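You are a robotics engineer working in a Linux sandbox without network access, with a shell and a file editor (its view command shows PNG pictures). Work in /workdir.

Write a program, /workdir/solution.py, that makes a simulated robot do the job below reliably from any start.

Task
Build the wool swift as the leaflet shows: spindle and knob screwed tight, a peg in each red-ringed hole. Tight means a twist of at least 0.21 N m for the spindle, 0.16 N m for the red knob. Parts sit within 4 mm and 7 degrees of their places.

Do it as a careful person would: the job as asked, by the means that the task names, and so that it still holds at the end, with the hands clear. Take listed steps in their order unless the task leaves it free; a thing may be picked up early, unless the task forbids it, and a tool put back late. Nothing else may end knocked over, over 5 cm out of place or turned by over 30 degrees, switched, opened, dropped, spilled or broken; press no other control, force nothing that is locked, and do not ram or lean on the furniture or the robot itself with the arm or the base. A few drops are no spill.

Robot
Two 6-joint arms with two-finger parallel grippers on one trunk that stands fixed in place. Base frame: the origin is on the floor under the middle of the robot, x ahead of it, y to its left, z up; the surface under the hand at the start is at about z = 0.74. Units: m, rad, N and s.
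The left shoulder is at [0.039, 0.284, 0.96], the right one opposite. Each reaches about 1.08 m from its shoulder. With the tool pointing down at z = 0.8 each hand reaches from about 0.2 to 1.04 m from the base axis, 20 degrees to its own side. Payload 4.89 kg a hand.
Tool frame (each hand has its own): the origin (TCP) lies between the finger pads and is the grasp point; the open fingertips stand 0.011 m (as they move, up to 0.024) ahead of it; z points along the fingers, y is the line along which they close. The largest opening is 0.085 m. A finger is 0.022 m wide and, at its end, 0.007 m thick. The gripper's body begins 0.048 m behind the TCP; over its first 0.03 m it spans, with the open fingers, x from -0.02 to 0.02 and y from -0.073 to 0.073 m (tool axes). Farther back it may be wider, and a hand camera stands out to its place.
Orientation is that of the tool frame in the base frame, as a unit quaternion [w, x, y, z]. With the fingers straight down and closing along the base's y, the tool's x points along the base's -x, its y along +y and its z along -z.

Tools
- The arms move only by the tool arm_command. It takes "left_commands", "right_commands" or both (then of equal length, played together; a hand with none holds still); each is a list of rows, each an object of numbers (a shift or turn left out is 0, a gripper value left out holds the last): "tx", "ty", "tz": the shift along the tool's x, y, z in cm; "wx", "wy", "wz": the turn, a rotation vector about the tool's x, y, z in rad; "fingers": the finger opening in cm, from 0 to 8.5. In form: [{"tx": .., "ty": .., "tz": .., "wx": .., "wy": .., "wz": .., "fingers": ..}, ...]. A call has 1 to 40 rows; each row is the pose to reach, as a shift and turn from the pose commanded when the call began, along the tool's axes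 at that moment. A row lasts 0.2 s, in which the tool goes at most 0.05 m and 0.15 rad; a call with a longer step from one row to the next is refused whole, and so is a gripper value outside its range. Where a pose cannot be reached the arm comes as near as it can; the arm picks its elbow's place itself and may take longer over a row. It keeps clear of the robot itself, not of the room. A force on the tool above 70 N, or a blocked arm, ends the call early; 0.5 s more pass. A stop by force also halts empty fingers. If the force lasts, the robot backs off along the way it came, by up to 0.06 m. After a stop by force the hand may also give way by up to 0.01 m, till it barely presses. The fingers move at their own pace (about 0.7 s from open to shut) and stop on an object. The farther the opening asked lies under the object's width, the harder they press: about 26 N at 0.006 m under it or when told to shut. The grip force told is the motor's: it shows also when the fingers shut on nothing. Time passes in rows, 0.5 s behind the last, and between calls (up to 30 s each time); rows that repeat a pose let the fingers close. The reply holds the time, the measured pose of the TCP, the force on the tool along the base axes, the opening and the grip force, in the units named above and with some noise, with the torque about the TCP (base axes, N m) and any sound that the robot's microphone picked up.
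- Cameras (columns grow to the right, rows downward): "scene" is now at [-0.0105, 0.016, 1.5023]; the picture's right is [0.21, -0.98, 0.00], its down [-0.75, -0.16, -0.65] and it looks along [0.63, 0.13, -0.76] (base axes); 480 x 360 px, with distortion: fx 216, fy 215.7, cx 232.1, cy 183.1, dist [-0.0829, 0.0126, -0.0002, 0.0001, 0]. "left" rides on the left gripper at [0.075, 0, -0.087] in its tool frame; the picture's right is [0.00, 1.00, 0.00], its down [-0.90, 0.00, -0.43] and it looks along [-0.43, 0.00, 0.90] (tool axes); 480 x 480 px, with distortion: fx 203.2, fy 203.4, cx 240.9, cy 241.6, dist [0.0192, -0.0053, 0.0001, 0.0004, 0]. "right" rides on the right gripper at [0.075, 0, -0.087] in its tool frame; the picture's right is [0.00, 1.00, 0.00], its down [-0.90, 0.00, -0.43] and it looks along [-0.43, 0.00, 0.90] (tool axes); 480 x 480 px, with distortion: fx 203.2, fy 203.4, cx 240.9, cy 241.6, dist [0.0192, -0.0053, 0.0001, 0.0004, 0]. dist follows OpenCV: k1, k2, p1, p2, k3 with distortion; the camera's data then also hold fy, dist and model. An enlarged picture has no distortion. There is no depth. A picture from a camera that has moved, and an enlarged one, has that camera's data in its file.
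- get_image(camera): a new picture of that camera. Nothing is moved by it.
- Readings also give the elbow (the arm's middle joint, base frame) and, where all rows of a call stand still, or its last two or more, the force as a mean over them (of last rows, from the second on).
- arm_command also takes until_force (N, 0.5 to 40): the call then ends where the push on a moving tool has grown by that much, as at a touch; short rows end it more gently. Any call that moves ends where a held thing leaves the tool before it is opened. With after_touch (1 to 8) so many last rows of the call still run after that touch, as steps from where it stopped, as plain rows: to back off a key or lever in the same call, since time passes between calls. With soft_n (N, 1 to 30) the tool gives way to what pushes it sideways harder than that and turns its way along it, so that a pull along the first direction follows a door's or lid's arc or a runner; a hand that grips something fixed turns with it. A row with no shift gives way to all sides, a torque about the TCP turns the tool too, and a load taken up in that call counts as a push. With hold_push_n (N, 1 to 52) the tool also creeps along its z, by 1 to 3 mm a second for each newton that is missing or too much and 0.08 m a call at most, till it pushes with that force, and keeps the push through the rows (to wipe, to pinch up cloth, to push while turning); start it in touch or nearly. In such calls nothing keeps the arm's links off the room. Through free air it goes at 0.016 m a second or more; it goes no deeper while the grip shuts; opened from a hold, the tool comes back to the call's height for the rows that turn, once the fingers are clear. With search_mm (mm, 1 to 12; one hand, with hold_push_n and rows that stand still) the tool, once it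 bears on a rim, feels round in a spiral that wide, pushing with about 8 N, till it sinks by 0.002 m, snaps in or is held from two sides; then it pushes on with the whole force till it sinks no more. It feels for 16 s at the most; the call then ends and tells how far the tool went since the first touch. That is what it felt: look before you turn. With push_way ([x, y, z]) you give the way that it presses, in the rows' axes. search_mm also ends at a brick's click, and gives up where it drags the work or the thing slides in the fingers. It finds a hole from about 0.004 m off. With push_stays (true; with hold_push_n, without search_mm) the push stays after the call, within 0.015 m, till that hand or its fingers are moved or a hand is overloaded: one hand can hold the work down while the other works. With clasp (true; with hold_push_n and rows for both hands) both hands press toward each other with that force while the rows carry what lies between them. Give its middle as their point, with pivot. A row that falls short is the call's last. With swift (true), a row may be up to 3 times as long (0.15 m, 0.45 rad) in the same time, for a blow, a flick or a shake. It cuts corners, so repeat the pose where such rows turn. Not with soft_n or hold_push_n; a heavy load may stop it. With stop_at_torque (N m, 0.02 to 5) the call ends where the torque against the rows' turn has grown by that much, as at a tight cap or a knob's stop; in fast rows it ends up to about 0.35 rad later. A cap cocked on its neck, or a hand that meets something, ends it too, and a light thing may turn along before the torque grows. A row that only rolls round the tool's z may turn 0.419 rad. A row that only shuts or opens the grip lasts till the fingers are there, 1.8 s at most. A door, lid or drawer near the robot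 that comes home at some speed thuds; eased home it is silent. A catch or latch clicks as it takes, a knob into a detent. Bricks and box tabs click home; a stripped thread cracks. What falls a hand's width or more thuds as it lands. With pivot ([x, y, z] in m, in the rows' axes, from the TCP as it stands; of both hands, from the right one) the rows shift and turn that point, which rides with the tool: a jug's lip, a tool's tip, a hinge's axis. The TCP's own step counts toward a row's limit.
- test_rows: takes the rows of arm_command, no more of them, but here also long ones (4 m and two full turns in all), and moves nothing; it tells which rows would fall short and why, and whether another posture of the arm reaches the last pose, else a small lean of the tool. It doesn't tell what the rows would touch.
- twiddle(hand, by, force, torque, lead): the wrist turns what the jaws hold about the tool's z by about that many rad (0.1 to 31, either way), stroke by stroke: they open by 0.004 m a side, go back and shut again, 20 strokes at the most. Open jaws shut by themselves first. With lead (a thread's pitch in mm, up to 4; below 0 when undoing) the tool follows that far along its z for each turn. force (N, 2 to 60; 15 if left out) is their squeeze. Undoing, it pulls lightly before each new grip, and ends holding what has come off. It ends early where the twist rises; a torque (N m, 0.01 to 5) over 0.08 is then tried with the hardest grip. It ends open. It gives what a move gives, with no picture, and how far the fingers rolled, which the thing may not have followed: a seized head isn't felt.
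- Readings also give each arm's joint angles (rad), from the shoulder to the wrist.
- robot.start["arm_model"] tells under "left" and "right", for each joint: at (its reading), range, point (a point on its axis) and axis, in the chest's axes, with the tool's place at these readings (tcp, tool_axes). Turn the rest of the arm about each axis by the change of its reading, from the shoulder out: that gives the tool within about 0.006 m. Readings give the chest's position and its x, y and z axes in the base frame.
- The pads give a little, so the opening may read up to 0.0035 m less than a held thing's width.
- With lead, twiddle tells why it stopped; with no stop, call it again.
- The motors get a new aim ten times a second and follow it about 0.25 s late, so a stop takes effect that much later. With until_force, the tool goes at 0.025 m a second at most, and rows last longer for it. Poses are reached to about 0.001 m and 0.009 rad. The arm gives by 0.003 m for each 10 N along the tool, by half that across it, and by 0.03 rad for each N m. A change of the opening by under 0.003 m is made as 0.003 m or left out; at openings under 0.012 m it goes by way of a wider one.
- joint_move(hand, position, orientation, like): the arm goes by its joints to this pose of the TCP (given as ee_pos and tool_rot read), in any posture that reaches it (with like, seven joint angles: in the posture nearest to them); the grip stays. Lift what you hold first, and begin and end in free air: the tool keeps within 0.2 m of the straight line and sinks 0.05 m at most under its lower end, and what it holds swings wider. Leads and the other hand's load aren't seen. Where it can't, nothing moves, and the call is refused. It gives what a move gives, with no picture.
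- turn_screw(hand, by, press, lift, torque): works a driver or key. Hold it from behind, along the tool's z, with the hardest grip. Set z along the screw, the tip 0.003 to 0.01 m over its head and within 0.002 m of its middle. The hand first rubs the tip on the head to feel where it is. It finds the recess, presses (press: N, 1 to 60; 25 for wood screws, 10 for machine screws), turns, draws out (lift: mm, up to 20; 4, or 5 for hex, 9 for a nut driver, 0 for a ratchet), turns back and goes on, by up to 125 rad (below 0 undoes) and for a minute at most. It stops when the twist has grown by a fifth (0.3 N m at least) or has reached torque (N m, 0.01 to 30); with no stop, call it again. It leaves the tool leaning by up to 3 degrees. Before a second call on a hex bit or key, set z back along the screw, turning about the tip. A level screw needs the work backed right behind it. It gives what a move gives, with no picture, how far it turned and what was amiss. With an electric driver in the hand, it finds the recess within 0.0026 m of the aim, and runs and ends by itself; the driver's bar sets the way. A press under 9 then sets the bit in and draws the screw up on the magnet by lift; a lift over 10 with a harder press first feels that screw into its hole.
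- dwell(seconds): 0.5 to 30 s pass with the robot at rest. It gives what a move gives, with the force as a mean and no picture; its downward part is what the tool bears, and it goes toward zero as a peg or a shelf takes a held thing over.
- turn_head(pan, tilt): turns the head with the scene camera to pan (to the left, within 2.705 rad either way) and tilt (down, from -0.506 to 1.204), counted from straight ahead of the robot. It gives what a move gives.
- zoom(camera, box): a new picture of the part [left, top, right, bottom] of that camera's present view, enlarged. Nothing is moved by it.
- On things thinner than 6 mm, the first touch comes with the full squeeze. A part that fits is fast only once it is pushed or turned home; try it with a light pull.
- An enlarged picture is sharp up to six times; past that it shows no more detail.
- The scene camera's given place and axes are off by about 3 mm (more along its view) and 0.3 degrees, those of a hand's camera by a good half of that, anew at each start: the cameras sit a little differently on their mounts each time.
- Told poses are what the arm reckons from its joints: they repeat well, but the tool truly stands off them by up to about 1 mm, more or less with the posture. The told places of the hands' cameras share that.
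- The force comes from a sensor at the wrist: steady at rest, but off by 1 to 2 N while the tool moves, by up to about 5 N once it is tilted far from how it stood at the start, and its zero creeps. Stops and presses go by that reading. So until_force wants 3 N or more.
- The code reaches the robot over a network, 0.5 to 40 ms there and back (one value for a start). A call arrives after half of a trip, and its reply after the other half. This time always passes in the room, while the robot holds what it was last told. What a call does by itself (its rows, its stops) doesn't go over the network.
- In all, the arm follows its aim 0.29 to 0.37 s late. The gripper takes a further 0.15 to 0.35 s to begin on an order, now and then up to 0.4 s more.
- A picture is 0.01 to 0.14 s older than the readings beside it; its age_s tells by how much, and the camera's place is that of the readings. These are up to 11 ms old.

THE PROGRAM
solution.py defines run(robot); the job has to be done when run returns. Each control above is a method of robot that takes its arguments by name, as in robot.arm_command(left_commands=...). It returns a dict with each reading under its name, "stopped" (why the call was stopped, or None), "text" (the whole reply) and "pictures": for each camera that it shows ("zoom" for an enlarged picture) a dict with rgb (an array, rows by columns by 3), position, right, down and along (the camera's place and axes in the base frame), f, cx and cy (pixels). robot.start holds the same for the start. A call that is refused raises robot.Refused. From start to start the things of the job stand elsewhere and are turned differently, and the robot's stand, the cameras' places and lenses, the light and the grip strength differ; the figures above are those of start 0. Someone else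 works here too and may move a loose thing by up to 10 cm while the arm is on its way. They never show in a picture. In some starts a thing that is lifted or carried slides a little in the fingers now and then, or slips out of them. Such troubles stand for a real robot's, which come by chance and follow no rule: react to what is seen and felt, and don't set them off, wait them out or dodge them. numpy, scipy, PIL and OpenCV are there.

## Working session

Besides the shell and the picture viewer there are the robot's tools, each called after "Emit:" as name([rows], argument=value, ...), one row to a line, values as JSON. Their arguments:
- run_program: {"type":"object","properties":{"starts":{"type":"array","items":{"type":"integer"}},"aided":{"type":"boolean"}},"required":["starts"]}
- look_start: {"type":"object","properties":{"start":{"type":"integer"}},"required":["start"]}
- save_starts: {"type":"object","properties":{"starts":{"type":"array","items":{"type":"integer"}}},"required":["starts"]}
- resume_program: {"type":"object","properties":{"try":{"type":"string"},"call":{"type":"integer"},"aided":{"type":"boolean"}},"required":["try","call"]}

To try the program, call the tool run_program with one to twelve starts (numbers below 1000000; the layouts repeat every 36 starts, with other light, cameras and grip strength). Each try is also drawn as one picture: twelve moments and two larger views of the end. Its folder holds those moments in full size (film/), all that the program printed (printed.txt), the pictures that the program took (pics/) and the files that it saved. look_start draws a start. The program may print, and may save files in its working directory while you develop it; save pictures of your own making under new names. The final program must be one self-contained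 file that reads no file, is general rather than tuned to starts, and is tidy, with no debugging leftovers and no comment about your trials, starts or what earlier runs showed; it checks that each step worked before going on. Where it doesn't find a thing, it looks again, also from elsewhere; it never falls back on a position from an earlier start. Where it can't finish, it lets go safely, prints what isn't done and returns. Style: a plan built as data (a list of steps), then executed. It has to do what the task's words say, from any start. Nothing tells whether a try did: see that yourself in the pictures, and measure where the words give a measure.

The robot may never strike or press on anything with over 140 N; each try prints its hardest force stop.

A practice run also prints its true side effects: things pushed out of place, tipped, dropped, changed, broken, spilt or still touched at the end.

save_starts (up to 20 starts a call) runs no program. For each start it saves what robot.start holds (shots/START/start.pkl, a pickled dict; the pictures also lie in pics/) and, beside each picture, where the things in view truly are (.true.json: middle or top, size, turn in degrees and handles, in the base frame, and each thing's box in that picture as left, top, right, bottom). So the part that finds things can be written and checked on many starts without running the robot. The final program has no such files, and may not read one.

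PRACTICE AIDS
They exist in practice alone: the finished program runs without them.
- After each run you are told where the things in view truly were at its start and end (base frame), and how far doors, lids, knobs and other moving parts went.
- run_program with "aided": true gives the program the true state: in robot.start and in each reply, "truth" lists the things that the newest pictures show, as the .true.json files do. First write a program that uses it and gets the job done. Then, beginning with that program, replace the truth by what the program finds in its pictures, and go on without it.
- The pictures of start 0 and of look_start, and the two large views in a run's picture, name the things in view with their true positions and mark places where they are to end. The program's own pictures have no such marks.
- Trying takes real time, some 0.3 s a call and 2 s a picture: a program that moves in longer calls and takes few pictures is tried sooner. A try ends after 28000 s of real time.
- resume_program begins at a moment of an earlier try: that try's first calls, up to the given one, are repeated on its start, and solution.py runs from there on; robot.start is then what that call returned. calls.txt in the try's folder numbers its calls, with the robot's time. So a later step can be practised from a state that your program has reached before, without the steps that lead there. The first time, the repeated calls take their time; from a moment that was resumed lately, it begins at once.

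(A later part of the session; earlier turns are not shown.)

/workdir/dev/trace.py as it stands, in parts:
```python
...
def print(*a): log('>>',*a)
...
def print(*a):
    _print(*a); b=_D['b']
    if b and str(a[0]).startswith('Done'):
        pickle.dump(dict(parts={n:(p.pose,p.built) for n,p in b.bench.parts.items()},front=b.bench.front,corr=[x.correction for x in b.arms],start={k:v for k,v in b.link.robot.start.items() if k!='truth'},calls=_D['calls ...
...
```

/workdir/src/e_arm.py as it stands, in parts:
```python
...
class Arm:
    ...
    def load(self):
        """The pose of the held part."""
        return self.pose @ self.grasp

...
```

```bash
cd /workdir && cat src/e_arm.py src/f_bench.py
```

```text
# ---------------------------------------------------------------- one arm

DOWN = spin(Y * np.pi)
ROW_KEYS = ("tx", "ty", "tz", "wx", "wy", "wz")


def pointing(place, yaw=0.0, lean=(0, 0, 0)):
    """A tool pose: fingers down, turned by yaw about the vertical, then leant by a rotation vector."""
    return frame(place, lean) @ spin(Z * yaw) @ DOWN


@dataclass
class Posture:
    """The arm's joints from the wrist to the elbow, its heading, its wrist's roll and the reach to spare."""
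    joints: np.ndarray
    heading: float
    roll: float
    spare: float


class Arm:
    """Moves one hand, and takes pictures with its camera."""

    def __init__(self, link, side):
        self.link, self.side = link, side
        model = link.state["arm_model"][side]
        points = np.array(model["point"]) + link.state["chest position"]
        across = np.array(model["axis"][1])
        self.base = points[0]
        self.offset = (points[5] - self.base) @ across
        self.upper, self.fore = (np.linalg.norm(np.cross(points[b] - points[a], across)) for a, b in ((1, 3), (3, 4)))
        self.wrist = np.linalg.norm(points[6, :2] - points[5, :2])
        self.length = points[5, 2] - self.pose[2, 3]
        self.roll_limit = model["range"][6][1] - 0.08
        self.outward = np.sign(self.base[1])
        first = link.state["pictures"][side]
        self.lens = np.array([first["f"], first["cx"], first["cy"], *first["rgb"].shape[1::-1]], float)
        self.mount = inverse(self.pose) @ Picture(first, np.eye(4), []).told
        self.correction = np.eye(4)
        self.held = self.grasp = None
        self.width = 0.0

    def reading(self, name):
        return self.link.state[f"{self.side}_{name}"]

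    @property
    def pose(self):
        w, x, y, z = self.reading("tool_rot")
        return frame(self.reading("ee_pos"), Rotation.from_quat([x, y, z, w]).as_rotvec())

    @property
    def opening(self):
        return float(self.reading("grip_width"))

    def posture(self, pose):
        """The elbow-up posture that reaches a tool pose, or None."""
        fingers = pose[:3, 2]
        last = pose[:3, 3] - self.length * fingers
        span = np.linalg.norm((last - self.base)[:2])
        if span < 0.3:
            return None
        heading = bearing(last - self.base) - np.arcsin(self.offset / span)
        ahead = np.array([np.cos(heading), np.sin(heading), 0])
        across = np.cross(Z, ahead)
        link = unit(np.cross(fingers, across))
        middle = last - self.wrist * link
        first = middle - self.offset * across
        reach = np.linalg.norm(first - self.base)
        spare = self.upper + self.fore - reach
        roll = float(np.arctan2(np.cross(pose[:3, 0], -link) @ fingers, -link @ pose[:3, 0]))
        if spare < 2 * MM or reach < 0.2 or abs(roll) > self.roll_limit or abs(fingers @ across) > 0.9:
            return None
        lift = np.arccos((self.upper ** 2 + reach ** 2 - self.fore ** 2) / (2 * self.upper * reach))
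        elbow = self.base + self.upper * carry(spin(-across * lift), (first - self.base) / reach)
        return Posture(np.array([last, middle, first, elbow]), heading, roll, spare)

    def strain(self, pose):
        """How awkward a tool pose is; infinite if it, or the place just above it, is out of reach."""
        lean = angle_between(pose[:3, 2], -Z)
        posture = lean < 58 * DEG and self.posture(raised(pose, 0.05)) and self.posture(pose)
        if not posture:
            return np.inf
        return lean / (30 * DEG) + crowding(posture.spare, 2 * MM, 0.06) + 0.1 * abs(posture.roll) - posture.spare + 0.7

    def within_reach(self, pose):
        """The pose, drawn toward the arm's base as far as is needed to reach it."""
        inward = unit((self.base - pose[:3, 3]) * (1, 1, 0))
        return next((drawn for step in range(15) if self.posture(drawn := frame(inward * step * 0.01) @ pose)), pose)

    def between(self, start, end, shares):
        """Poses on the straight way, with the wrist rolling the way round that its joint allows."""
        def parts(pose):
            lean = swing(-Z, pose[:3, 2])
            yaw = bearing(-(spin(-lean) @ pose)[:3, 0])
            posture = self.posture(pose)
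            near = posture.heading + posture.roll if posture else bearing(pose[:3, 3] - self.base)
            return np.r_[pose[:3, 3], lean, near + wrapped(yaw - near)]
        first, second = parts(start), parts(end)
        if callable(shares):
            change = second - first
            shares = shares(np.linalg.norm(change[:3]), np.linalg.norm(change[3:6]) + abs(change[6]))
        mixes = [first + share * (second - first) for share in shares]
        return [pointing(mix[:3], mix[6], mix[3:6]) for mix in mixes]

    def leg(self, start, end, step):
        def shares(distance, angle):
            count = int(np.ceil(max(distance / step, angle / 0.13, 1)))
            return np.arange(1, count + 1) / count
        return self.between(start, end, shares)

    def play(self, poses, fingers=None, **options):
        """Sends poses as rows, in as many calls as they need. Tells why the arm was stopped, if it was."""
        base = self.pose
        while poses:
            rows = []
            for pose in poses[:40]:
                change = inverse(base) @ pose
                turn = turn_of(change)
                if np.linalg.norm(turn) > 2.9:
                    break
                rows.append(dict(zip(ROW_KEYS, np.r_[change[:3, 3] * 100, turn].tolist())))
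                if fingers is not None:
                    rows[-1]["fingers"] = 100 * min(fingers, 85 * MM)
            stopped = self.link.call("arm_command", **{f"{self.side}_commands": rows}, **options)["stopped"]
            if stopped:
                return stopped
            base, poses = poses[len(rows) - 1], poses[len(rows):]
        return None

    def move(self, *waypoints, fingers=None, step=0.04):
        """Goes through the waypoints in free air. Short last rows make the arm end where it was sent."""
        end = waypoints[-1]
        before = waypoints[-2] if len(waypoints) > 1 else self.pose
        back = before[:3, 3] - end[:3, 3]
        back = unit(back) if np.linalg.norm(back) > 6 * MM else Z
        poses = []
        for start, goal in itertools.pairwise([self.pose, *waypoints[:-1], frame(back * 6 * MM) @ end]):
            poses += self.leg(start, goal, step) + [goal]
        stopped = self.play(poses[:-1] + [frame(back * 3 * MM) @ end, end, end], fingers)
        if stopped:
            raise Trouble(f"the {self.side} arm was stopped on its way: {stopped}")
        if gap(self.pose, end) > 0.02:
            raise Trouble(f"the {self.side} arm fell short of its goal")

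    def settle(self, goal):
        """Goes to a goal nearby as exactly as the arm can."""
        for _ in range(3):
            self.move(goal)
            error = inverse(goal) @ self.pose
            if np.linalg.norm(error[:2, 3]) < 0.5 * MM and np.linalg.norm(turn_of(error)) < 0.005:
                break

    def feel(self, *waypoints, force=4.0, step=2.5 * MM):
        """Goes slowly through the waypoints until something is touched. Tells whether it was."""
        poses = []
        for start, goal in itertools.pairwise([self.pose, *waypoints]):
            poses += self.leg(start, goal, step)
        return bool(self.play(poses, until_force=force))

    def fingers(self, opening):
        self.play([self.pose], fingers=opening)

    def solids(self):
        return [solid.moved(self.pose) for solid in hand_solids(self.opening)]

    @property
    def load(self):
        """The pose of the held part."""
        return self.pose @ self.grasp

    def zoom(self, box):
        data = self.link.call("zoom", camera=self.side, box=[float(edge) for edge in box])["pictures"]["zoom"]
        return Picture(data, self.correction, self.solids())

    def picture_of(self, points):
        """An enlarged picture of the square part of the view that holds these points."""
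        local = carry(inverse(self.pose @ self.mount), points)
        size = self.lens[3:]
        pixels = np.clip(self.lens[0] * local[:, :2] / np.maximum(local[:, 2:], 0.02) + self.lens[1:3], 0, size)
        low, high = pixels.min(0), pixels.max(0)
        half = np.clip((high - low).max() / 2, size.min() / 12, size.min() / 2 - 8)
        middle = np.clip((low + high) / 2, half, size - half)
        return self.zoom([*(middle - half), *(middle + half)])


class Link:
    """The robot's controls, with the newest readings."""

    def __init__(self, robot):
        self.robot = robot
        self.state = dict(robot.start)

    def call(self, control, **arguments):
        try:
            reply = getattr(self.robot, control)(**arguments)
        except self.robot.Refused as refusal:
            raise Trouble(f"{control} was refused: {refusal}") from refusal
        self.state.update(reply)
        return reply


# ---------------------------------------------------------------- what stands where

@dataclass(eq=False)
class Part:
    name: str
    kind: Kind
    pose: np.ndarray = None
    built: bool = False
    lost_at: np.ndarray = None

    def solids(self):
        return [solid.moved(self.pose) for solid in self.kind.shape.solids]


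ON_TABLE = {"parts board": BOARD, "lower foot": FOOT_BELOW, "upper foot": FOOT_ABOVE, "dark arm": ARM_BELOW,
            "pale arm": ARM_ABOVE, "spindle": SPINDLE, "leaflet": LEAFLET}
# The board's kit, with the place of each part's origin on the board in mm.
ON_BOARD = {"spacer": (SPACER, (32, -45, 23)), "bearing ring": (BEARING, (-30, -75, 16.5)),
            "collar": (COLLAR, (32, -125, 16.5)), "knob": (KNOB, (35, 20, 24.5)),
            "peg 1": (PEG, (30, 80, 12)), "peg 2": (PEG, (-30, 80, 12)),
            "peg 3": (PEG, (30, 135, 12)), "peg 4": (PEG, (-30, 135, 12))}
TABLE_TOP = Solid(frame((0.8, 0.2, TABLE - 0.1)), np.array([0.6, 1.2, 0.1]))
SIGHTED = 0.35


class Bench:
    """The things on the table as last seen, and the room between them."""

    def __init__(self):
        self.parts = {name: Part(name, kind) for name, kind in ON_TABLE.items()}
        self.parts.update({name: Part(name, kind) for name, (kind, _) in ON_BOARD.items()})
        self.front = None

    def __getitem__(self, name):
        return self.parts[name]

    def solids(self, *but):
        return [solid for part in self.parts.values() if part.pose is not None and part not in but
                for solid in part.solids()]

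    def may_rest(self, part, pose):
        """Whether a thing can be there: not inside another one, and the leaflet at the back, facing the robot."""
        if part.kind is LEAFLET:
            return pose[0, 3] > 0.7 and pose[0, 0] > 0.85
        points = carry(pose, part.kind.spots)
        inside = [solid.distance(points) < 1.5 * MM for solid in self.solids(self["leaflet"], *self.riding_on(part))]
        return np.mean(np.any(inside, 0)) < 0.3

    def riding_on(self, part):
        """A part and all that goes with it when it is moved."""
        if part.kind is BOARD:
            kit = [self[name] for name in ON_BOARD if self[name].pose is not None and not self[name].built]
            return [part] + [each for each in kit if part.pose is not None and clearance(
                carry(each.pose, each.kind.shape.skin), part.solids()) < 2 * MM]
        return [other for other in self.parts.values() if other is part or (other.built and part.built)]

    def shift(self, part, moved):
        """Notes that a part has moved. When the swift's arms spin, its feet stay."""
        spins = part.built and part.kind in (ARM_BELOW, ARM_ABOVE)
        axis = self["spindle"].pose[:3, 3] if spins else None
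        for other in self.riding_on(part):
            stays = spins and other.kind not in (ARM_BELOW, ARM_ABOVE, PEG)
            other.pose = (frame(carry(moved, axis) - axis) if stays else moved) @ other.pose

    def spot(self, pictures, part, levels=(TABLE,)):
        """Poses at which the pictures may show a part, the most likely first."""
        found = [each for level in levels for rest in part.kind.rests
                 for each in sightings(pictures, part.kind, raised(rest, level), lambda pose: self.may_rest(part, pose))]
        return [pose for merit, pose in sorted(found, key=lambda each: -each[0]) if merit > SIGHTED]

    def read_survey(self, pictures):
        """Notes the things that have not been seen yet. Tells the names of those still missing."""
        self.front = self.front or TopView(pictures, TABLE).front_edge()
        for name in ON_TABLE:
            part = self[name]
            if part.pose is None:
                part.pose = next(iter(self.spot(pictures, part)), None)
                if part.kind is BOARD and part.pose is not None:
                    self.stock_board(pictures)
        return [name for name in ON_TABLE if self[name].pose is None and name != "leaflet"]

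    def stock_board(self, pictures):
        """Expects the kit at its places on the board, whichever way round the board shows its colours."""
        def kit(board):
            return {name: board @ frame(np.array(place) * MM) for name, (_, place) in ON_BOARD.items()}
        board = self["parts board"]
        board.pose = max(board.pose, board.pose @ spin(Z * np.pi), key=lambda pose: sum(
            colour_share(pictures, self[name].kind, place) for name, place in kit(pose).items()))
        for name, pose in kit(board.pose).items():
            self[name].pose = pose

    def room(self, arm, pose, opening, solids):
        """The least distance from the arm at a tool pose to the solids and the table; negative if out of reach."""
        posture = arm.posture(pose)
        if posture is None:
            return -1.0
        solids = solids + [TABLE_TOP]
        least = clearance(carry(pose, hand_skin(round(opening / MM))), solids)
        for (start, end), radius in zip(itertools.pairwise(posture.joints), (0.055, 0.06, 0.085)):
            least = min(least, clearance(np.linspace(start, end, 8), solids, radius + least) - radius)
        return least

    def squeeze(self, arm, tool, opening, solids):
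        """How tight it is for the open hand to come down to a tool pose. The tips may end close above a top."""
        if self.room(arm, tool, opening, solids) < 0.5 * MM:
            return np.inf
        rooms = (self.room(arm, raised(tool, height * MM), opening, solids) for height in (9, 28, 50))
        return 2 * crowding(min(rooms), 2.5 * MM, 10 * MM)

    def choose_site(self, left, right):
        """A pose for the lower foot that leaves room for the whole swift, in reach of both hands."""
        lower, upper, pale = self["lower foot"], self["upper foot"], self["pale arm"]
        others = self.solids(lower, upper)
        tall = [solid for name in (*ON_BOARD, "leaflet") if self[name].pose is not None for solid in self[name].solids()]
        foot = FOOT_BELOW.shape.skin[::7]
        cross = np.vstack([foot, carry(spin(Z * np.pi / 2), foot)])
        spokes = [spin(Z * angle * DEG)[:3, 0] for angle in (45, 135, 225, 315)]
        swift = np.array([spoke * length + Z * 0.02 for spoke in spokes for length in np.linspace(0.05, 0.2, 8)])

        def judge(site):
            feet, arms = carry(site, cross), carry(site, swift)
            cost = crowding(feet[:, 0].min() - self.front, 0.012, 0.035)
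            cost += crowding(clearance(feet, others, 0.06), 0.018, 0.06)
            cost += crowding(clearance(carry(site, foot), upper.solids(), 0.05), 0.018, 0.05)
            cost += crowding(clearance(arms, tall, 0.12), 0.06, 0.12)
            cost += crowding(np.linalg.norm((arms - pale.pose[:3, 3])[:, :2], axis=-1).min(), 0.08, 0.14)
            reaches = [(left, site[:3, 3])] + [(right, carry(site, spoke * RED_RING * MM)) for spoke in spokes]
            for arm, place in reaches if np.isfinite(cost) else ():
                posture = arm.posture(pointing(place + Z * 0.2, bearing(place - arm.base)))
                cost += crowding(posture.spare if posture else -1, 0.01, 0.08)
            return cost, site

        places = itertools.product(spread(self.front + 0.12, 0.72, 0.02), spread(-0.15, 0.45, 0.02), range(0, 180, 15))
        options = [(np.hypot(x - 0.52, y - 0.12) / 0.12 + 0.1 * abs(np.cos(2 * yaw * DEG)),
                    frame((x, y, TABLE), Z * yaw * DEG) @ FOOT_BELOW.rests[0]) for x, y, yaw in places]
        site = cheapest(options, judge)[1]
        if site is None:
            raise Trouble("there is no room on the table to build the swift")
        return site

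    def free_places(self, part, near, rests):
        """(cost, pose) pairs for setting a part down on the table, the nearer to a place the cheaper."""
        places = itertools.product(spread(self.front + 0.07, 0.8, 0.05), spread(-0.25, 0.6, 0.05), rests)
        return [(np.hypot(x - near[0], y - near[1]) / 0.15, frame((x, y, TABLE), Z * yaw) @ rest)
                for x, y, rest in places for yaw in spread(0, part.kind.period_at(rest), 30 * DEG)[:-1]]

    def lying_cost(self, part, pose):
        points = carry(pose, part.kind.shape.skin[::3])
        return (crowding(points[:, 0].min() - self.front, 0.03, 0.08)
                + crowding(clearance(points, self.solids(part), 0.07), 0.025, 0.07))
```

```bash
cd /workdir && cat src/g_grips.py src/h_moves.py
```

```text
# ---------------------------------------------------------------- choosing grips

TIP_GAP = 1.5 * MM
FOOT_END = Hold(0, 45, 6)
TILTS = np.array([0, 12, -12, 24, -24, 36, -36, 46, -46, 53, -53]) * DEG


@dataclass
class Move:
    """One pick and place: the arm, its tool pose at the pick, the part's width there, the opening, and where to."""
    arm: Arm
    tool: np.ndarray
    width: float
    opening: float
    goal: np.ndarray
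    is_last: bool = True


def tool_at(point, closing, tilt, hold, floor):
    """The tool pose that holds a point from above, tilted about the closing direction, with the tips above a floor."""
    fingers = carry(spin(closing * tilt), unit(closing * closing[2] - Z))
    sideways = np.cross(closing, fingers)
    spare = point[2] - floor - TIP_GAP - 11 * MM * abs(sideways[2])
    depth = min(hold.depth * MM, spare / -fingers[2])
    if depth < min(hold.depth * MM, 0):
        return None
    tool = frame(point + fingers * (depth - tip_reach(hold.width * MM)))
    tool[:3, :3] = np.stack([sideways, closing, fingers], -1)
    return tool


def level_directions(step=15):
    return [spin(Z * angle * DEG)[:3, 0] for angle in range(0, 360, step)]


def grips(kind, pose, holds=None, floor=None):
    """(hold, tool pose) pairs for a part at this pose. A bar is held beside its middle, which the camera then sees."""
    floor = floor or carry(pose, kind.shape.skin)[:, 2].min()
    for hold in holds or kind.holds:
        if kind.is_round and is_upright(pose):
            closings = [] if hold.on_faces else level_directions()
        else:
            across = unit(np.cross(Z, pose[:3, 2])) if kind.is_round else pose[:3, 1]
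            closings = [side * (pose[:3, 2] if hold.on_faces else across) for side in (1, -1)]
        for closing, tilt in itertools.product(closings, TILTS):
            point = carry(pose, Z * hold.height * MM) + np.cross(closing, Z) * hold.aside * MM
            tool = tool_at(point, closing, tilt, hold, floor)
            if tool is not None:
                yield hold, tool


def shuts_freely(kind, pose, hold, tool):
    """Whether nothing but the pads meets the part when the fingers shut."""
    own = [solid.moved(pose) for solid in kind.shape.solids]
    return clearance(carry(tool, hand_skin(round(hold.width + 2))), own) > 0.3 * MM


def alike(kind, pose):
    """The poses in which a part fills the same place."""
    return [pose @ spin(Z * angle * DEG) for angle in range(0, 360, 15 if kind.is_round else 180)]


class Planner:
    """Finds the arm and the grip that can take a part to a goal."""

    def __init__(self, bench, arms):
        self.bench, self.arms = bench, arms

    def best_goal(self, arm, part, tool_in_part, opening, goals, lean=np.inf):
        """The cost and the goal at which a grip is easiest to let go of."""
        others = self.bench.solids(part)
        tools = [(goal @ tool_in_part, goal) for goal in goals]
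        options = [(arm.strain(tool), (tool, goal)) for tool, goal in tools if angle_between(tool[:3, 2], -Z) < lean]
        return cheapest(options, lambda option: (self.bench.squeeze(arm, option[0], opening, others), option[1]), 6)

    def direct(self, part, pose, goals, lean=np.inf):
        """The cost and the move that takes a part from a pose to a goal in one go."""
        others = self.bench.solids(part)

        def judge(option):
            arm, hold, tool, opening = option
            if not shuts_freely(part.kind, pose, hold, tool):
                return np.inf, None
            cost = self.bench.squeeze(arm, tool, opening, others)
            if np.isinf(cost):
                return cost, None
            further, goal = self.best_goal(arm, part, inverse(pose) @ tool, opening, goals, lean)
            return cost + further, Move(arm, tool, hold.width * MM, opening, goal)

        options = []
        for (hold, tool), arm in itertools.product(grips(part.kind, pose), self.arms):
            if min(angle_between((goal @ inverse(pose) @ tool)[:3, 2], -Z) for goal in goals[:2]) < min(lean, 58 * DEG):
                cost = hold.cost + arm.strain(tool) + 0.1 * angle_between(tool[:3, 0], arm.pose[:3, 0])
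                options += [(cost + extra, (arm, hold, tool, (hold.width + gape) * MM)) for gape, extra in ((16, 0), (9, 0.8))]
        return cheapest(options, judge, 14)

    def by_way_of_table(self, part, goals, lean):
        """The move that sets a part down where and how it can then be taken to a goal."""
        def judge(place):
            cost = self.bench.lying_cost(part, place)
            cost += self.direct(part, place, goals, lean)[0] if np.isfinite(cost) else 0
            if np.isinf(cost):
                return cost, None
            further, move = self.direct(part, part.pose, self.same_rest(part, place))
            return cost + further, move

        near = (part.pose[:3, 3] + goals[0][:3, 3]) / 2
        move = cheapest(self.bench.free_places(part, near, part.kind.rests), judge, 6)[1]
        if move:
            move.is_last = False
        return move

    @staticmethod
    def same_rest(part, place):
        """The goals that leave a part resting at this place. One that already lies so keeps its side up."""
        if part.kind.is_round and not is_upright(place) and not is_upright(part.pose):
            return [frame(place[:3, 3], Z * (bearing(place[:3, 2]) - bearing(part.pose[:3, 2])))
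                    @ frame(-part.pose[:3, 3]) @ part.pose]
        return alike(part.kind, place)

    def plan(self, part, goals, lean=np.inf):
        move = self.direct(part, part.pose, goals, lean)[1] or self.by_way_of_table(part, goals, lean)
        if move is None:
            raise Trouble(f"no grip reaches the {part.name}")
        return move

    def steadying(self, arm, feet, opening):
        """A tool pose on the end of a foot that leans away and leaves the room over the spindle to the other hand."""
        solids = self.bench.solids() + [drum(110, 120, 400).moved(feet[0].pose)]
        options = []
        for foot, side, flip, tilt in itertools.product(feet, (1, -1), (1, -1), (28, 38, 48)):
            outward = side * foot.pose[:3, 0]
            tool = tool_at(foot.pose[:3, 3] + outward * 0.105, flip * np.cross(Z, outward), flip * tilt * DEG, FOOT_END, TABLE)
            options.append((arm.strain(tool) + 3 * (1 - outward[1] * arm.outward), tool))
        tool = cheapest(options, lambda tool: (self.bench.squeeze(arm, tool, opening, solids), tool))[1]
        if tool is None:
            raise Trouble("there is no room to hold the feet")
        return tool

    def turning(self, arm, part, hold, floor, opening, stroke, others):
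        """A tool pose on an upright part from which the hand can turn it clockwise by a stroke."""
        def judge(tool):
            if not shuts_freely(part.kind, part.pose, hold, tool):
                return np.inf, None
            return max(self.bench.squeeze(arm, pose, opening, others) for pose in swept(tool)), tool

        def swept(tool):
            return [turned_about(tool, part.pose[:3, 3], -Z * angle) for angle in np.linspace(0, stroke, 4)]

        away = unit(arm.base * (0, 1, 0))
        options = [(max(map(arm.strain, swept(tool))) + 2 * swept(tool)[1][:3, 2] @ away, tool)
                   for _, tool in grips(part.kind, part.pose, [hold], floor)]
        tool = cheapest(options, judge, 10)[1]
        if tool is None:
            raise Trouble(f"there is no room to turn the {part.name}")
        return tool


# ---------------------------------------------------------------- moving about and looking

# Rounds of views over the table: hand, x, y, yaw and outward lean in degrees.
SURVEYS = ((("left", 0.5, 0.5, 0, 0), ("left", 0.8, 0.5, 0, 10), ("right", 0.5, -0.15, 0, 0), ("right", 0.8, -0.15, 0, 10)),
           (("right", 0.62, -0.3, 90, 0), ("right", 0.8, -0.05, 0, 20), ("right", 0.5, 0.1, 0, 0),
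            ("left", 0.75, 0.2, 0, 10), ("left", 0.62, 0.65, -90, 0)))
HIGH = 1.06
MATCHED = 0.5


class Mover:
    """Takes the hands over the table without touching anything, and keeps track of the things on it."""

    def __init__(self, robot):
        self.link = Link(robot)
        self.left, self.right = self.arms = [Arm(self.link, side) for side in ("left", "right")]
        self.bench = Bench()
        self.holder = None

    def obstacles(self, arm):
        other = self.right if arm is self.left else self.left
        return self.bench.solids(arm.held) + other.solids() + [CAMERA_BODY.moved(other.pose)]

    def travel(self, arm, goal, fingers=None):
        """Rises, crosses and comes down to the goal, on the lowest way that is clear."""
        for other in self.arms:
            if other not in (arm, self.holder):
                self.park(other)
        self.cross(arm, goal, fingers)

    def park(self, arm):
        goal = pointing((0.4, 0.65 * arm.outward, HIGH))
        if gap(arm.pose, goal) > 0.02:
            self.cross(arm, goal)

    def cross(self, arm, goal, fingers=None):
        start, solids = arm.pose, self.obstacles(arm)
        opening = max(arm.opening, fingers or 0)

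        def room(pose):
            least = self.bench.room(arm, pose, opening, solids)
            if arm.held:
                least = min(least, clearance(carry(pose @ arm.grasp, arm.held.kind.shape.skin[::2]), solids + [TABLE_TOP]))
            return least

        def judge(way):
            cost = 0.0
            for first, second in itertools.pairwise(way):
                for pose in arm.leg(first, second, 0.02):
                    cost = max(cost, 3 * crowding(room(pose), 4 * MM, 25 * MM))
                    if np.isinf(cost):
                        return cost, None
            ends = arm.leg(start, way[0], 0.02)[1:] + arm.leg(goal, way[-1], 0.02)[1:]
            return cost if all(room(pose) > 0 for pose in ends) else np.inf, way

        options = []
        for rise in (0, 0.025, 0.05, 0.08, 0.12, 0.17, 0.24):
            height = max(start[2, 3], goal[2, 3]) + rise
            first, last = (arm.within_reach(raised(pose, height - pose[2, 3])) for pose in (start, goal))
            middle = arm.between(first, last, [0.5])[0]
            nearer = pointing((min(middle[0, 3], 0.6), *middle[1:3, 3]), bearing(-middle[:3, 0]))
            options += [(rise / 0.1, [first, last]), (rise / 0.1 + 1, [first, nearer, last])]
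        way = cheapest(options, judge)[1]
        if way is None:
            raise Trouble(f"no clear way for the {arm.side} arm")
        arm.move(*way, goal, fingers=fingers)

    def overview(self, views):
        """Wide pictures from high above the table."""
        pictures = []
        for side, x, y, yaw, lean in views:
            arm = getattr(self, side)
            self.travel(arm, arm.within_reach(pointing((x, y, HIGH), yaw * DEG, -Y * lean * DEG)), fingers=85 * MM)
            pictures += [arm.zoom(box) for box in ((0, 25, 245, 270), (235, 25, 480, 270))]
        return pictures

    def whereabouts(self, part):
        """Guesses at where a part is: where it was, then what a look from above that place and the surveys show."""
        if part.pose is not None:
            part.lost_at = part.pose[:3, 3]
            yield part.pose
        print(f"Looking for the {part.name}.")
        x, y = np.clip(part.lost_at[:2], (0.45, -0.4), (0.82, 0.8))
        board = self.bench["parts board"]
        for views in ((("left" if y > 0.1 else "right", x, y, 0, 5),), *SURVEYS):
            part.pose = None
            pictures = self.overview(views)
            levels = (TABLE, board.pose[2, 3] + 12 * MM) if part.kind.is_round else (TABLE,)
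            yield from self.bench.spot(pictures, part, levels)[:2]
        part.pose = None

    def close_up(self, arm, focus, radius):
        """A picture of the surroundings of a point and of the near parts of what the hand holds."""
        points = focus + radius * np.array(level_directions(45))
        if arm.held:
            load = carry(arm.load, arm.held.kind.shape.skin)
            points = np.vstack([points, load[np.linalg.norm((load - focus)[:, :2], axis=-1) < radius] + Z * 8 * MM])
        return arm.picture_of(points)

    def track(self, picture, parts, centre, reach=8, turn=None):
        """Fits resting parts that move as one to a picture. Tells whether they were there."""
        first = parts[0]
        wide = flat_twists(first.kind, first.pose, reach)
        if turn:
            wide = np.vstack([wide[:2], twists_of(np.eye(4), turn=(0, 0, turn))])
        others = self.bench.solids(*parts)
        found = match([picture], [(part.kind.shape, part.pose) for part in parts], others, centre, wide, HEIGHT_PLAY)
        moved = raised(found.motion, centre[2] - carry(found.motion, centre)[2])
        right = first.built or looks_right([picture], first.kind, moved @ first.pose, others) > 0.3
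        if found.support < MATCHED or not right:
            return False
        self.bench.shift(first, moved)
        return True

    def sees(self, arm, part, reach=8):
        """Looks at a resting part, and notes exactly where it is if it is there."""
        centre = part.pose[:3, 3]
        middle = carry(part.pose, part.kind.spots).mean(0)
        picture = self.close_up(arm, middle, min(part.kind.radius, 0.09) + 2 * reach * MM)
        return self.track(picture, [part], centre, reach)

    def check_grasp(self, arm, picture):
        """Notes how the held part sits in the fingers, as it may have slid."""
        part, best = arm.held, None
        for shift, turn in (((2, 0, 2), (0, 2, 0)), ((9, 0, 9), (0, 14, 0))):
            found = match([picture], [(part.kind.shape, arm.load)], self.bench.solids(part), carry(arm.pose, Z * 15 * MM),
                          twists_of(arm.pose, shift, turn), twists_of(arm.pose, (0, 0.3, 0), (0.2, 0, 0.2)))
            if best is None or found.support > best.support + 0.08:
                best = found
            if best.support > 0.75:
                break
        if best.support < 0.4:
            raise Trouble(f"the {part.name} is not seen in the fingers")
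        arm.grasp = inverse(arm.pose) @ best.motion @ arm.load
        part.pose = arm.load
```

```bash
cd /workdir && cat src/i_builder.py src/j_plan.py dev/trace.py dev/mk.sh
```

```text
# ---------------------------------------------------------------- handling the parts

@dataclass
class Seat:
    """Where a part belongs, in mm and degrees: on which part and where in its frame, how far it sinks
    from the first touch, how far it is then screwed down, and which further parts show the place."""
    on: str
    place: tuple
    yaw: float = 0.0
    depth: float = 0.0
    thread: float = 0.0
    marks: tuple = ()


@dataclass
class Screwing:
    """How a part is screwed down: where it is held to spin it and to tighten it, how high its underside
    is on its axis in mm, and the twist in N m that makes it tight."""
    spin_hold: Hold
    tight_hold: Hold
    underside: float
    twist: float


LEAD = 1.25
STROKE = 65 * DEG


class Builder(Mover):
    """The skills that the plan's steps are made of."""

    def __init__(self, robot):
        super().__init__(robot)
        self.planner = Planner(self.bench, self.arms)
        self.first_views = []

    def take(self, part, goals, lean=np.inf):
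        """Finds a part and picks it up. Tells the move that the grip was chosen for."""
        for part.pose in self.whereabouts(part):
            move = self.planner.plan(part, goals(), lean)
            self.travel(move.arm, raised(move.tool, 0.05), move.opening)
            seen_at = part.pose
            if not self.sees(move.arm, part):
                continue
            if gap(part.pose, seen_at) > 1 * MM or part.kind.period_at(part.pose) > 1:
                move = self.planner.plan(part, goals(), lean)
                self.travel(move.arm, raised(move.tool, 0.03), move.opening)
            if self.grip(part, move):
                return move
        raise Trouble(f"the {part.name} was not found")

    def grip(self, part, move):
        """Comes down on a part, shuts the fingers and lifts it. Tells whether it was still there."""
        arm, planned = move.arm, inverse(move.tool) @ part.pose
        if arm.feel(move.tool, step=4 * MM) and gap(arm.pose, move.tool) > 3 * MM or not self.sees(arm, part, 4):
            arm.move(raised(move.tool, 0.05))
            return False
        arm.fingers(0)
        if abs(arm.opening - move.width) > 3.5 * MM:
            raise Trouble(f"the fingers did not shut on the {part.name} as they should")
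        offset = (inverse(arm.pose) @ part.pose - planned)[:3, 3]
        arm.held, arm.grasp, arm.width = part, frame(offset * (1, 0, 1)) @ planned, move.width
        arm.move(raised(arm.pose, 0.035), step=0.008)
        self.still_holding(arm)
        return True

    def still_holding(self, arm):
        if arm.opening < arm.width - 4 * MM:
            raise Trouble(f"the {arm.held.name} slipped out of the fingers")
        arm.held.pose = arm.load

    def fetch(self, part, goals, lean=np.inf):
        """Picks a part up with a grip that suits its goal, setting it down and taking it anew if need be."""
        for _ in range(3):
            move = self.take(part, goals, lean)
            if move.is_last:
                return move
            self.lay(move.arm, move.goal, move.opening)
        raise Trouble(f"no good grip on the {part.name} was found")

    def lay(self, arm, goal, opening):
        """Sets the held part down on the table."""
        self.travel(arm, raised(goal, 0.03) @ inverse(arm.grasp))
        self.still_holding(arm)
        self.check_grasp(arm, self.close_up(arm, goal[:3, 3], 0.07))
        arm.feel(raised(goal, 0.012) @ inverse(arm.grasp), raised(goal, -0.008) @ inverse(arm.grasp))
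        self.still_holding(arm)
        if arm.load[2, 3] - goal[2, 3] > 5 * MM:
            raise Trouble(f"something is in the way of the {arm.held.name}")
        arm.held.pose = raised(arm.load, goal[2, 3] - arm.load[2, 3])
        self.let_go(arm, opening)

    def let_go(self, arm, opening):
        """Opens the fingers and rises until they are clear of the part and of the spindle."""
        arm.fingers(opening)
        arm.held = None
        place = arm.pose[:3, 3]
        tops = [carry(part.pose, part.kind.shape.skin) for part in self.bench.parts.values() if part.pose is not None]
        tops = np.vstack(tops)
        top = tops[np.linalg.norm((tops - place)[:, :2], axis=-1) < 0.045, 2].max(initial=TABLE)
        arm.move(arm.within_reach(raised(arm.pose, max(top + 0.05 - place[2], 0.03))), step=0.015)

    def seat_pose(self, seat):
        return self.bench[seat.on].pose @ frame(np.array(seat.place) * MM, Z * seat.yaw * DEG)

    def find_seat(self, arm, seat):
        """Looks at a seat, and notes exactly where it is. Tells the picture."""
        marks = [self.bench[name] for name in (seat.on, *seat.marks)]
        centre = marks[0].pose[:3, 3]
        picture = self.close_up(arm, np.r_[self.seat_pose(seat)[:2, 3], centre[2]], 0.065)
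        if arm.held:
            self.still_holding(arm)
            self.check_grasp(arm, picture)
        if not (self.track(picture, marks, centre, 4, 2) or self.track(picture, marks, centre, 12, 12)):
            raise Trouble(f"the {seat.on} is not where it was")
        return picture

    def insert(self, arm, seat, turn):
        """Lowers the held part into its seat, looking again and feeling round where it catches."""
        def tool(height):
            return raised(self.seat_pose(seat) @ turn, (seat.thread + height) * MM) @ inverse(arm.grasp)

        def is_in():
            self.still_holding(arm)
            return arm.pose[2, 3] - tool(0)[2, 3] < min(2.5, seat.depth / 2) * MM

        self.travel(arm, tool(seat.depth + 14))
        for attempt in range(4):
            self.find_seat(arm, seat)
            arm.settle(tool(seat.depth + 5))
            for force in (4, 8):
                arm.feel(tool(-4), force=force, step=2 * MM)
                if is_in():
                    return
            if attempt:
                arm.play([arm.pose], hold_push_n=6, search_mm=4, push_way=(-arm.pose[2, :3]).tolist())
                if is_in():
                    return
            arm.move(raised(arm.pose, tool(seat.depth + 14)[2, 3] - arm.pose[2, 3]), step=0.005)
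        raise Trouble(f"the {arm.held.name} does not go in")

    def steady(self):
        """The left hand takes the end of a foot, so that the swift cannot turn along."""
        arm, feet, opening = self.left, [self.bench["lower foot"], self.bench["upper foot"]], 59 * MM
        self.travel(arm, raised(self.planner.steadying(arm, feet, opening), 0.05), opening)
        if not self.track(self.close_up(arm, feet[0].pose[:3, 3], 0.11), feet, feet[0].pose[:3, 3]):
            raise Trouble("the feet are not where they were")
        tool = self.planner.steadying(arm, feet, opening)
        self.travel(arm, raised(tool, 0.035))
        self.holder = arm
        self.clasp(arm, tool, FOOT_END, "foot")

    def clasp(self, arm, tool, hold, name):
        """Comes down on a part that stays where it is, and shuts the fingers."""
        arm.settle(raised(tool, 0.03))
        if arm.feel(tool, step=3 * MM) and gap(arm.pose, tool) > 3 * MM:
            raise Trouble(f"the {arm.side} hand met something on its way to the {name}")
        arm.fingers(0)
        if abs(arm.opening - hold.width * MM) > 3.5 * MM:
            raise Trouble(f"the fingers did not shut on the {name} as they should")

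    def clasp_to_turn(self, part, seat, hold, underside):
        """The right hand takes a screwed part. Tells the opening that lets go of it."""
        arm, opening = self.right, (hold.width + 14) * MM

        def tool():
            others = [solid for solid in self.obstacles(arm) if solid.distance(part.pose[:3, 3]) > 0.05]
            return self.planner.turning(arm, part, hold, part.pose[2, 3] + underside * MM, opening, STROKE,
                                        others + self.bench.solids(part))

        top = carry(part.pose, part.kind.shape.skin)[:, 2].max()
        above = tool()
        self.travel(arm, raised(above, top + 0.04 - above[2, 3]), opening)
        before = part.pose
        self.find_seat(arm, seat)
        self.clasp(arm, frame(part.pose[:3, 3] - before[:3, 3]) @ above, hold, part.name)
        return opening

    def spin_down(self, turns):
        """Spins the part in the right hand's fingers with a light grip, until the twist rises or the turns are done."""
        left = turns * 2 * np.pi
        while left > 0.2:
            reply = self.link.call("twiddle", hand="right", by=min(left, 30.0), force=15, lead=LEAD)
            if reply["stopped"] or reply["fingers rolled"] < min(left, 30.0) - 0.5:
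                return
            left -= 30.0

    def tighten(self, part, twist):
        """Turns the gripped part by one slow stroke. Tells whether it took the twist."""
        arm = self.right

        def torque():
            self.link.call("dwell", seconds=0.5)
            return (arm.reading("torque") + np.cross(arm.pose[:3, 3] - part.pose[:3, 3], arm.reading("contact_force")))[2]

        start, slack = arm.pose, torque()
        poses = [turned_about(start, part.pose[:3, 3], -Z * angle) for angle in np.linspace(0, STROKE, 40)[1:]]
        stopped = arm.play(poses, stop_at_torque=twist)
        print("twist", torque() - slack, stopped)
        return bool(stopped)

    # ------------------------------------------------------------ the steps

    def survey(self):
        for views in SURVEYS:
            self.first_views += self.overview(views)
            missing = self.bench.read_survey(self.first_views)
            if not missing:
                return
        raise Trouble(f"not found: {', '.join(missing)}")

    def found(self, name):
        """Lays the first part at a site with room for the whole swift."""
        part = self.bench[name]
        move = self.fetch(part, lambda: alike(part.kind, self.bench.choose_site(self.left, self.right)))
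        self.lay(move.arm, move.goal, move.opening)
        if not self.sees(move.arm, part):
            raise Trouble(f"the {name} does not lie where it was put")
        part.built = True

    def calibrate(self, name):
        """Finds how each hand's camera sits, from views of one part with the wrist rolled differently."""
        part = self.bench[name]
        for arm in sorted(self.arms, key=lambda each: gap(each.pose, part.pose)):
            above = pointing(part.pose[:3, 3] + Z * 0.085)
            above = above @ spin(-Z * arm.posture(above).roll)
            pictures = []
            for roll in (-135, -45, 45, 135):
                self.travel(arm, above @ spin(Z * roll * DEG), fingers=85 * MM)
                pictures.append(self.close_up(arm, part.pose[:3, 3], 0.11))
            arm.correction = mount_correction(pictures, part.kind.shape, part.pose, self.bench.solids(part))
        self.sees(arm, part)

    def fit(self, name, seat):
        """Puts a part in its seat, and checks that it stays there."""
        part = self.bench[name]
        move = self.fetch(part, lambda: alike(part.kind, raised(self.seat_pose(seat), seat.thread * MM)))
        arm, turn = move.arm, inverse(raised(self.seat_pose(seat), seat.thread * MM)) @ move.goal
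        self.insert(arm, seat, turn)
        self.let_go(arm, move.opening)
        picture = self.find_seat(arm, seat)
        goal = part.pose = raised(self.seat_pose(seat) @ turn, seat.thread * MM)
        if not self.track(picture, [part], goal[:3, 3], 4) or gap(part.pose, goal) > 2.5 * MM:
            raise Trouble(f"the {name} does not sit in its place")
        part.pose, part.built = goal, True

    def screw(self, name, seat, how):
        """Screws a part down and tightens it, while the other hand holds the feet."""
        part = self.bench[name]
        self.steady()
        for turns in (seat.thread / LEAD + 0.6, 1.5, 3):
            opening = self.clasp_to_turn(part, seat, how.spin_hold, how.underside)
            self.spin_down(turns)
            part.pose = self.seat_pose(seat)
            self.let_go(self.right, opening)
            opening = self.clasp_to_turn(part, seat, how.tight_hold, how.underside)
            is_tight = self.tighten(part, how.twist * 1.6)
            self.let_go(self.right, opening)
            if is_tight:
                break
        else:
            raise Trouble(f"the {name} does not get tight")
        self.let_go(self.holder, 59 * MM)
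        self.holder = None


# ---------------------------------------------------------------- the plan

BASE = ("upper foot", "spindle")
SPINDLE_SEAT = Seat("upper foot", (0, 0, 20), 0, 13.5, 7.5, ("lower foot",))
PLAN = [
    ("find the parts", Builder.survey),
    ("lay the lower foot, notch up", Builder.found, "lower foot"),
    ("check the cameras", Builder.calibrate, "lower foot"),
    ("lay the upper foot across it", Builder.fit, "upper foot", Seat("lower foot", (0, 0, 0), 90, 13)),
    ("stand the spindle in the feet", Builder.fit, "spindle", SPINDLE_SEAT),
    ("screw the spindle tight", Builder.screw, "spindle", SPINDLE_SEAT, Screwing(Hold(30, 8, 12), WHEEL, -5.5, 0.21)),
    ("slide on the wooden spacer", Builder.fit, "spacer", Seat("lower foot", (0, 0, 38), 0, 71, 0, BASE)),
    ("slide on the bearing ring", Builder.fit, "bearing ring", Seat("lower foot", (0, 0, 53.5), 0, 49, 0, BASE)),
    ("slide on the dark arm, notch up", Builder.fit, "dark arm", Seat("lower foot", (0, 0, 67), 45, 40, 0, BASE)),
    ("lay the pale arm across it", Builder.fit, "pale arm", Seat("dark arm", (0, 0, 0), 90, 31, 0, ("spindle",))),
    ("slide on the brass collar", Builder.fit, "collar", Seat("pale arm", (0, 0, 13.5), 0, 22, 0, ("dark arm", "spindle"))),
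]


def run(robot):
    builder = Builder(robot)
    for words, skill, *arguments in PLAN:
        skill(builder, *arguments)
        print(f"Done: {words}.")


# ---- development tracing
import pickle,traceback,time
np.set_printoptions(precision=4,suppress=True,linewidth=200)
LOG=open('log.txt','w'); _D={'n':0,'link':None,'calls':0,'b':None}
def log(*a):
    l=_D['link']; LOG.write(f"[{_D['calls']} {l.state['time_s'] if l else 0:.0f}s] "+' '.join(map(str,a))+'\n'); LOG.flush()
def print(*a): log('>>',*a)
def mm(v): return '('+' '.join(f'{x*1000:.1f}' for x in np.atleast_1d(v))+')'
def dg(v): return '('+' '.join(f'{x/DEG:.1f}' for x in np.atleast_1d(v))+')'
TN={'spacer':'wooden spacer','collar':'brass collar','knob':'red knob'}
def terr(part,pose=None):
    pose=part.pose if pose is None else pose
    T=[t for t in _D['link'].state.get('truth') or [] if t['name']==TN.get(part.name,part.name.split(' ')[0] if part.kind is PEG else part.name)]
    if not T or pose is None: return ''
    c=carry(pose,Z*(0.025 if part.kind is SPINDLE else 0.0345 if part.kind is PEG else 0))
    t=min(T,key=lambda t:np.linalg.norm(c-t['centre']))
    return 'err'+mm(c-t['centre'])+(f" yaw{wrapped(bearing(pose[:3,0])-t['yaw']*DEG,np.pi)/DEG:.1f}" if not part.kind.is_round else '')+(f" tilt{t['tilt']}" if t['tilt'] else '')
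def wrap(cls,name):
    def deco(f):
        g=getattr(cls,name); setattr(cls,name,lambda *a,**k:f(g,*a,**k))
    return deco
@wrap(Link,'call')
def _(g,s,control,**k):
    _D['link']=s; r=g(s,control,**k); _D['calls']+=1
    if r.get('stopped') and 'changed by as much' not in r['stopped']: log('  STOP',control,r['stopped'][:150])
    for line in r['text'].split('\n'):
        if 'sound' in line or 'heard' in line or 'thud' in line or 'crack' in line: log('  SOUND',line[:150])
    if control=='twiddle': log('  twiddle',round(k['by'],1),r['text'].split('head pan')[1][22:].replace('\n',' | ')[:200],'z',r['right_ee_pos'][2])
    return r
_match=match; LAST=[]
def match(pictures,bodies,others,centre,wide,fine):
    f=_match(pictures,bodies,others,centre,wide,fine); LAST.append((f,bodies,others,centre)); return f
def overlay(picture,tag):
    if not hasattr(picture,'ov'):
        picture.ov=np.ascontiguousarray(cv2.resize((np.clip(picture.rgb,0,1)*255).astype(np.uint8),None,fx=1.5,fy=1.5,interpolation=cv2.INTER_CUBIC)[:,:,::-1]); _D['n']+=1; picture.fn=f"ov{_D['n']:03d}.jpg"; picture.ty=0
    f,bodies,others,centre=max(LAST,key=lambda e:e[0].support)
    v=EdgeProfiles(picture,[(s,f.motion@p) for s,p in bodies],others,MM)
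    if len(v.points):
        off,tr=v.nearest(0.3*MM)
        for px,t in zip(v.pixels,tr): cv2.circle(picture.ov,tuple(np.rint(((px+0.5)*1.5-0.5)*8).astype(int).tolist()),10,(0,255,0) if t>0.25 else (0,0,255),-1,cv2.LINE_AA,3)
    picture.ty+=18; cv2.putText(picture.ov,f'{tag} {f.support:.2f}',(4,picture.ty+10),0,0.55,(255,0,255),2); cv2.imwrite(picture.fn,picture.ov,[1,85]); return picture.fn[:-4]
@wrap(Mover,'track')
def _(g,s,picture,parts,centre,*a,**k):
    LAST.clear(); r=g(s,picture,parts,centre,*a,**k); f=LAST[-1][0]
    log('  track',overlay(picture,parts[0].name),parts[0].name,'OK' if r else 'NO',f'{f.support:.2f}/{f.strokes}',mm(carry(f.motion,centre)-centre),dg(turn_of(f.motion)[2]),terr(parts[0]),'' if r else f'colour {looks_right([picture],parts[0].kind,f.motion@parts[0].pose,s.bench.solids(*parts)):.2f}'); return r
@wrap(Mover,'check_grasp')
def _(g,s,arm,picture):
    LAST.clear(); before=arm.grasp
    try: g(s,arm,picture)
    finally: log('  grasp',overlay(picture,'held'),arm.held.name,*[f'{e[0].support:.2f}/{e[0].strokes}' for e in LAST],mm((arm.grasp-before)[:3,3]),dg(turn_of(arm.grasp@inverse(before))),terr(arm.held,arm.load))
@wrap(Arm,'feel')
def _(g,s,*w,**k):
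    r=g(s,*w,**k); log('  feel',s.side[0],k.get('force',4),'hit' if r else 'free',mm((s.pose-w[-1])[:3,3]),'F',s.reading('contact_force')); return r
@wrap(Arm,'settle')
def _(g,s,goal):
    c=_D['calls']; g(s,goal); e=inverse(goal)@s.pose
    if _D['calls']-c>1: log('  settle',_D['calls']-c,mm(e[:3,3]),dg(turn_of(e)))
@wrap(Arm,'fingers')
def _(g,s,o):
    g(s,o)
    if o==0: log('  shut',s.side[0],mm(s.opening),s.reading('grasp_force'))
@wrap(Planner,'plan')
def _(g,s,part,*a):
    m=g(s,part,*a); log('  plan',part.name,f"{m.arm.side[0]} w{m.width*1000:.0f}/{m.opening*1000:.0f} lean{angle_between(m.tool[:3,2],-Z)/DEG:.0f} yaw{bearing(-m.tool[:3,0])/DEG:.0f}",np.round(part.pose[:3,3],3),'' if m.is_last else f'VIA {np.round(m.goal[:2,3],2)}'); return m
_mc=mount_correction
def mount_correction(*a):
    c=_mc(*a); log('  mount',mm(c[:3,3]),np.round(turn_of(c)/DEG,2)); return c
@wrap(Builder,'__init__')
def _(g,s,robot):
    g(s,robot); _D['b']=s
_print=print
def print(*a):
    _print(*a); b=_D['b']
    if b and str(a[0]).startswith('Done'):
        pickle.dump(dict(parts={n:(p.pose,p.built) for n,p in b.bench.parts.items()},front=b.bench.front,corr=[x.correction for x in b.arms],start={k:v for k,v in b.link.robot.start.items() if k!='truth'},calls=_D['calls'],words=a[0]),open(f"state{_D['calls']}.pkl",'wb'))
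_run=run
def run(robot):
    try: _run(robot)
    except Exception:
        log('CRASH',traceback.format_exc()[-900:])
    import builtins; builtins.print(open('log.txt').read().strip().split('\n')[-1][:200])
#!/bin/bash
cd /workdir; cat src/*.py dev/trace.py "$@" > solution.py; python3 -c "import ast;ast.parse(open('solution.py').read())"
```

```bash
cd /workdir && cat runs/019_start1/log.txt; ls runs/019_start1; cat runs/019_start1/calls.txt | tail -30; ls dev; python3 - <<'E'
import pickle
s=pickle.load(open('shots/1/start.pkl','rb')) if __import__('os').path.exists('shots/1/start.pkl') else None
if s:
    print(s['arm_model']['left'])
E
```

```text
[14 25s] >> Done: find the parts.
[14 25s]   plan lower foot l w45/61 lean0 yaw14 [0.815 0.265 0.753] 
[17 55s]   track ov001 lower foot OK 0.97/92 (0.7 -0.2 -0.6) (0.1) err(2.6 -0.1 0.0) yaw0.5 
[17 55s]   plan lower foot l w45/61 lean0 yaw14 [0.816 0.265 0.753] 
[19 60s]   feel l 4 free (-0.2 0.5 0.7) F [-0.6, -0.3, 0.6]
[20 60s]   track ov002 lower foot OK 0.91/72 (-0.0 -0.0 -0.9) (0.1) err(2.6 -0.1 0.0) yaw0.5 
[21 63s]   shut l (44.7) 25.2
[24 69s]   grasp ov003 lower foot 0.60/57 0.66/56 (0.6 0.1 -1.3) (-0.0 -0.8 -0.1) err(1.1 -1.1 1.2) yaw0.2 tilt1
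[25 73s]   feel l 4 hit (-0.5 0.5 9.4) F [0.0, 0.2, -1.7]
[28 76s]   track ov004 lower foot OK 0.97/88 (1.1 -0.2 -0.7) (0.0) err(2.7 -0.7 0.0) yaw-0.2 
[28 76s] >> Done: lay the lower foot, notch up.
[28 76s] CRASH Traceback (most recent call last):
  File "solution.py", line 1755, in run
    try: _run(robot)
         ~~~~^^^^^^^
  File "solution.py", line 1674, in run
    skill(builder, *arguments)
    ~~~~~^^^^^^^^^^^^^^^^^^^^^
  File "solution.py", line 1614, in calibrate
    self.travel(arm, above @ spin(Z * roll * DEG), fingers=85 * MM)
    ~~~~~~~~~~~^^^^^^^^^^^^^^^^^^^^^^^^^^^^^^^^^^^^^^^^^^^^^^^^^^^^
  File "solution.py", line 1277, in travel
    self.cross(arm, goal, fingers)
    ~~~~~~~~~~^^^^^^^^^^^^^^^^^^^^
  File "solution.py", line 1313, in cross
    raise Trouble(f"no clear way for the {arm.side} arm")
<run_path>.Trouble: no clear way for the left arm

calls.txt
film
film.png
log.txt
ov001.jpg
ov002.jpg
ov003.jpg
ov004.jpg
pics
printed.txt
solution.py
state14.pkl
state28.pkl
1 4.8 s arm_command
2 8.5 s arm_command
3 8.5 s zoom
4 8.5 s zoom
5 12.2 s arm_command
6 12.3 s zoom
7 12.3 s zoom
8 16.6 s arm_command
9 21.4 s arm_command
10 21.4 s zoom
11 21.4 s zoom
12 25.1 s arm_command
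13 25.2 s zoom
14 25.2 s zoom
15 48.0 s arm_command
16 54.8 s arm_command
17 54.8 s zoom
18 58.0 s arm_command
19 60.5 s arm_command
20 60.6 s zoom
21 62.6 s arm_command
22 64.7 s arm_command
23 69.0 s arm_command
24 69.0 s zoom
25 72.6 s arm_command
26 73.9 s arm_command
27 76.0 s arm_command
28 76.0 s zoom
a.png
b.png
c.png
dbg.py
e1.py
e10.py
e2.py
e3.py
e4.py
e5.py
e6.py
e7.py
e8.py
e9.py
fake.py
lay.py
lay2.py
m1.py
m10.py
m11.py
m2.py
m3.py
m4.py
m5.py
m6.py
m7.py
m8.py
m9.py
mk.sh
mont.py
off.py
start4.py
trace.py
vis.py
x.sh
xlib.py
{'at': [0.13142, 0.23143, 0.0, 1.53065, 1.76174, 1.5708, 0.13125], 'range': [[-2.96706, 2.96706], [-1.65806, 1.95477], [0.0, 0.0], [0.03491, 2.86234], [-1.15192, 4.76475], [-2.96706, 2.96706], [-3.05433, 3.05433]], 'point': [[0.06, 0.42, 0.0], [0.0419, 0.2832, 0.0], [0.0419, 0.2832, 0.0], [0.1557, 0.4003, 0.4137], [0.5373, 0.3498, 0.3391], [0.5206, 0.2239, 0.3391], [0.6197, 0.2109, 0.2391]], 'axis': [[0.0, 0.0, -1.0], [0.1311, 0.9914, 0.0], [0.0, 0.0, 0.0], [0.1311, 0.9914, 0.0], [-0.1311, -0.9914, 0.0], [0.9914, -0.1311, -0.0004], [0.0003, -0.0001, 1.0]], 'slides': [False, False, False, False, False, False, False], 'tcp': [0.6197, 0.2109, 0.097], 'tool_axes': [[-1.0, 0.0002, 0.0003], [0.0002, 1.0, 0.0001], [-0.0003, 0.0001, -1.0]]}
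```

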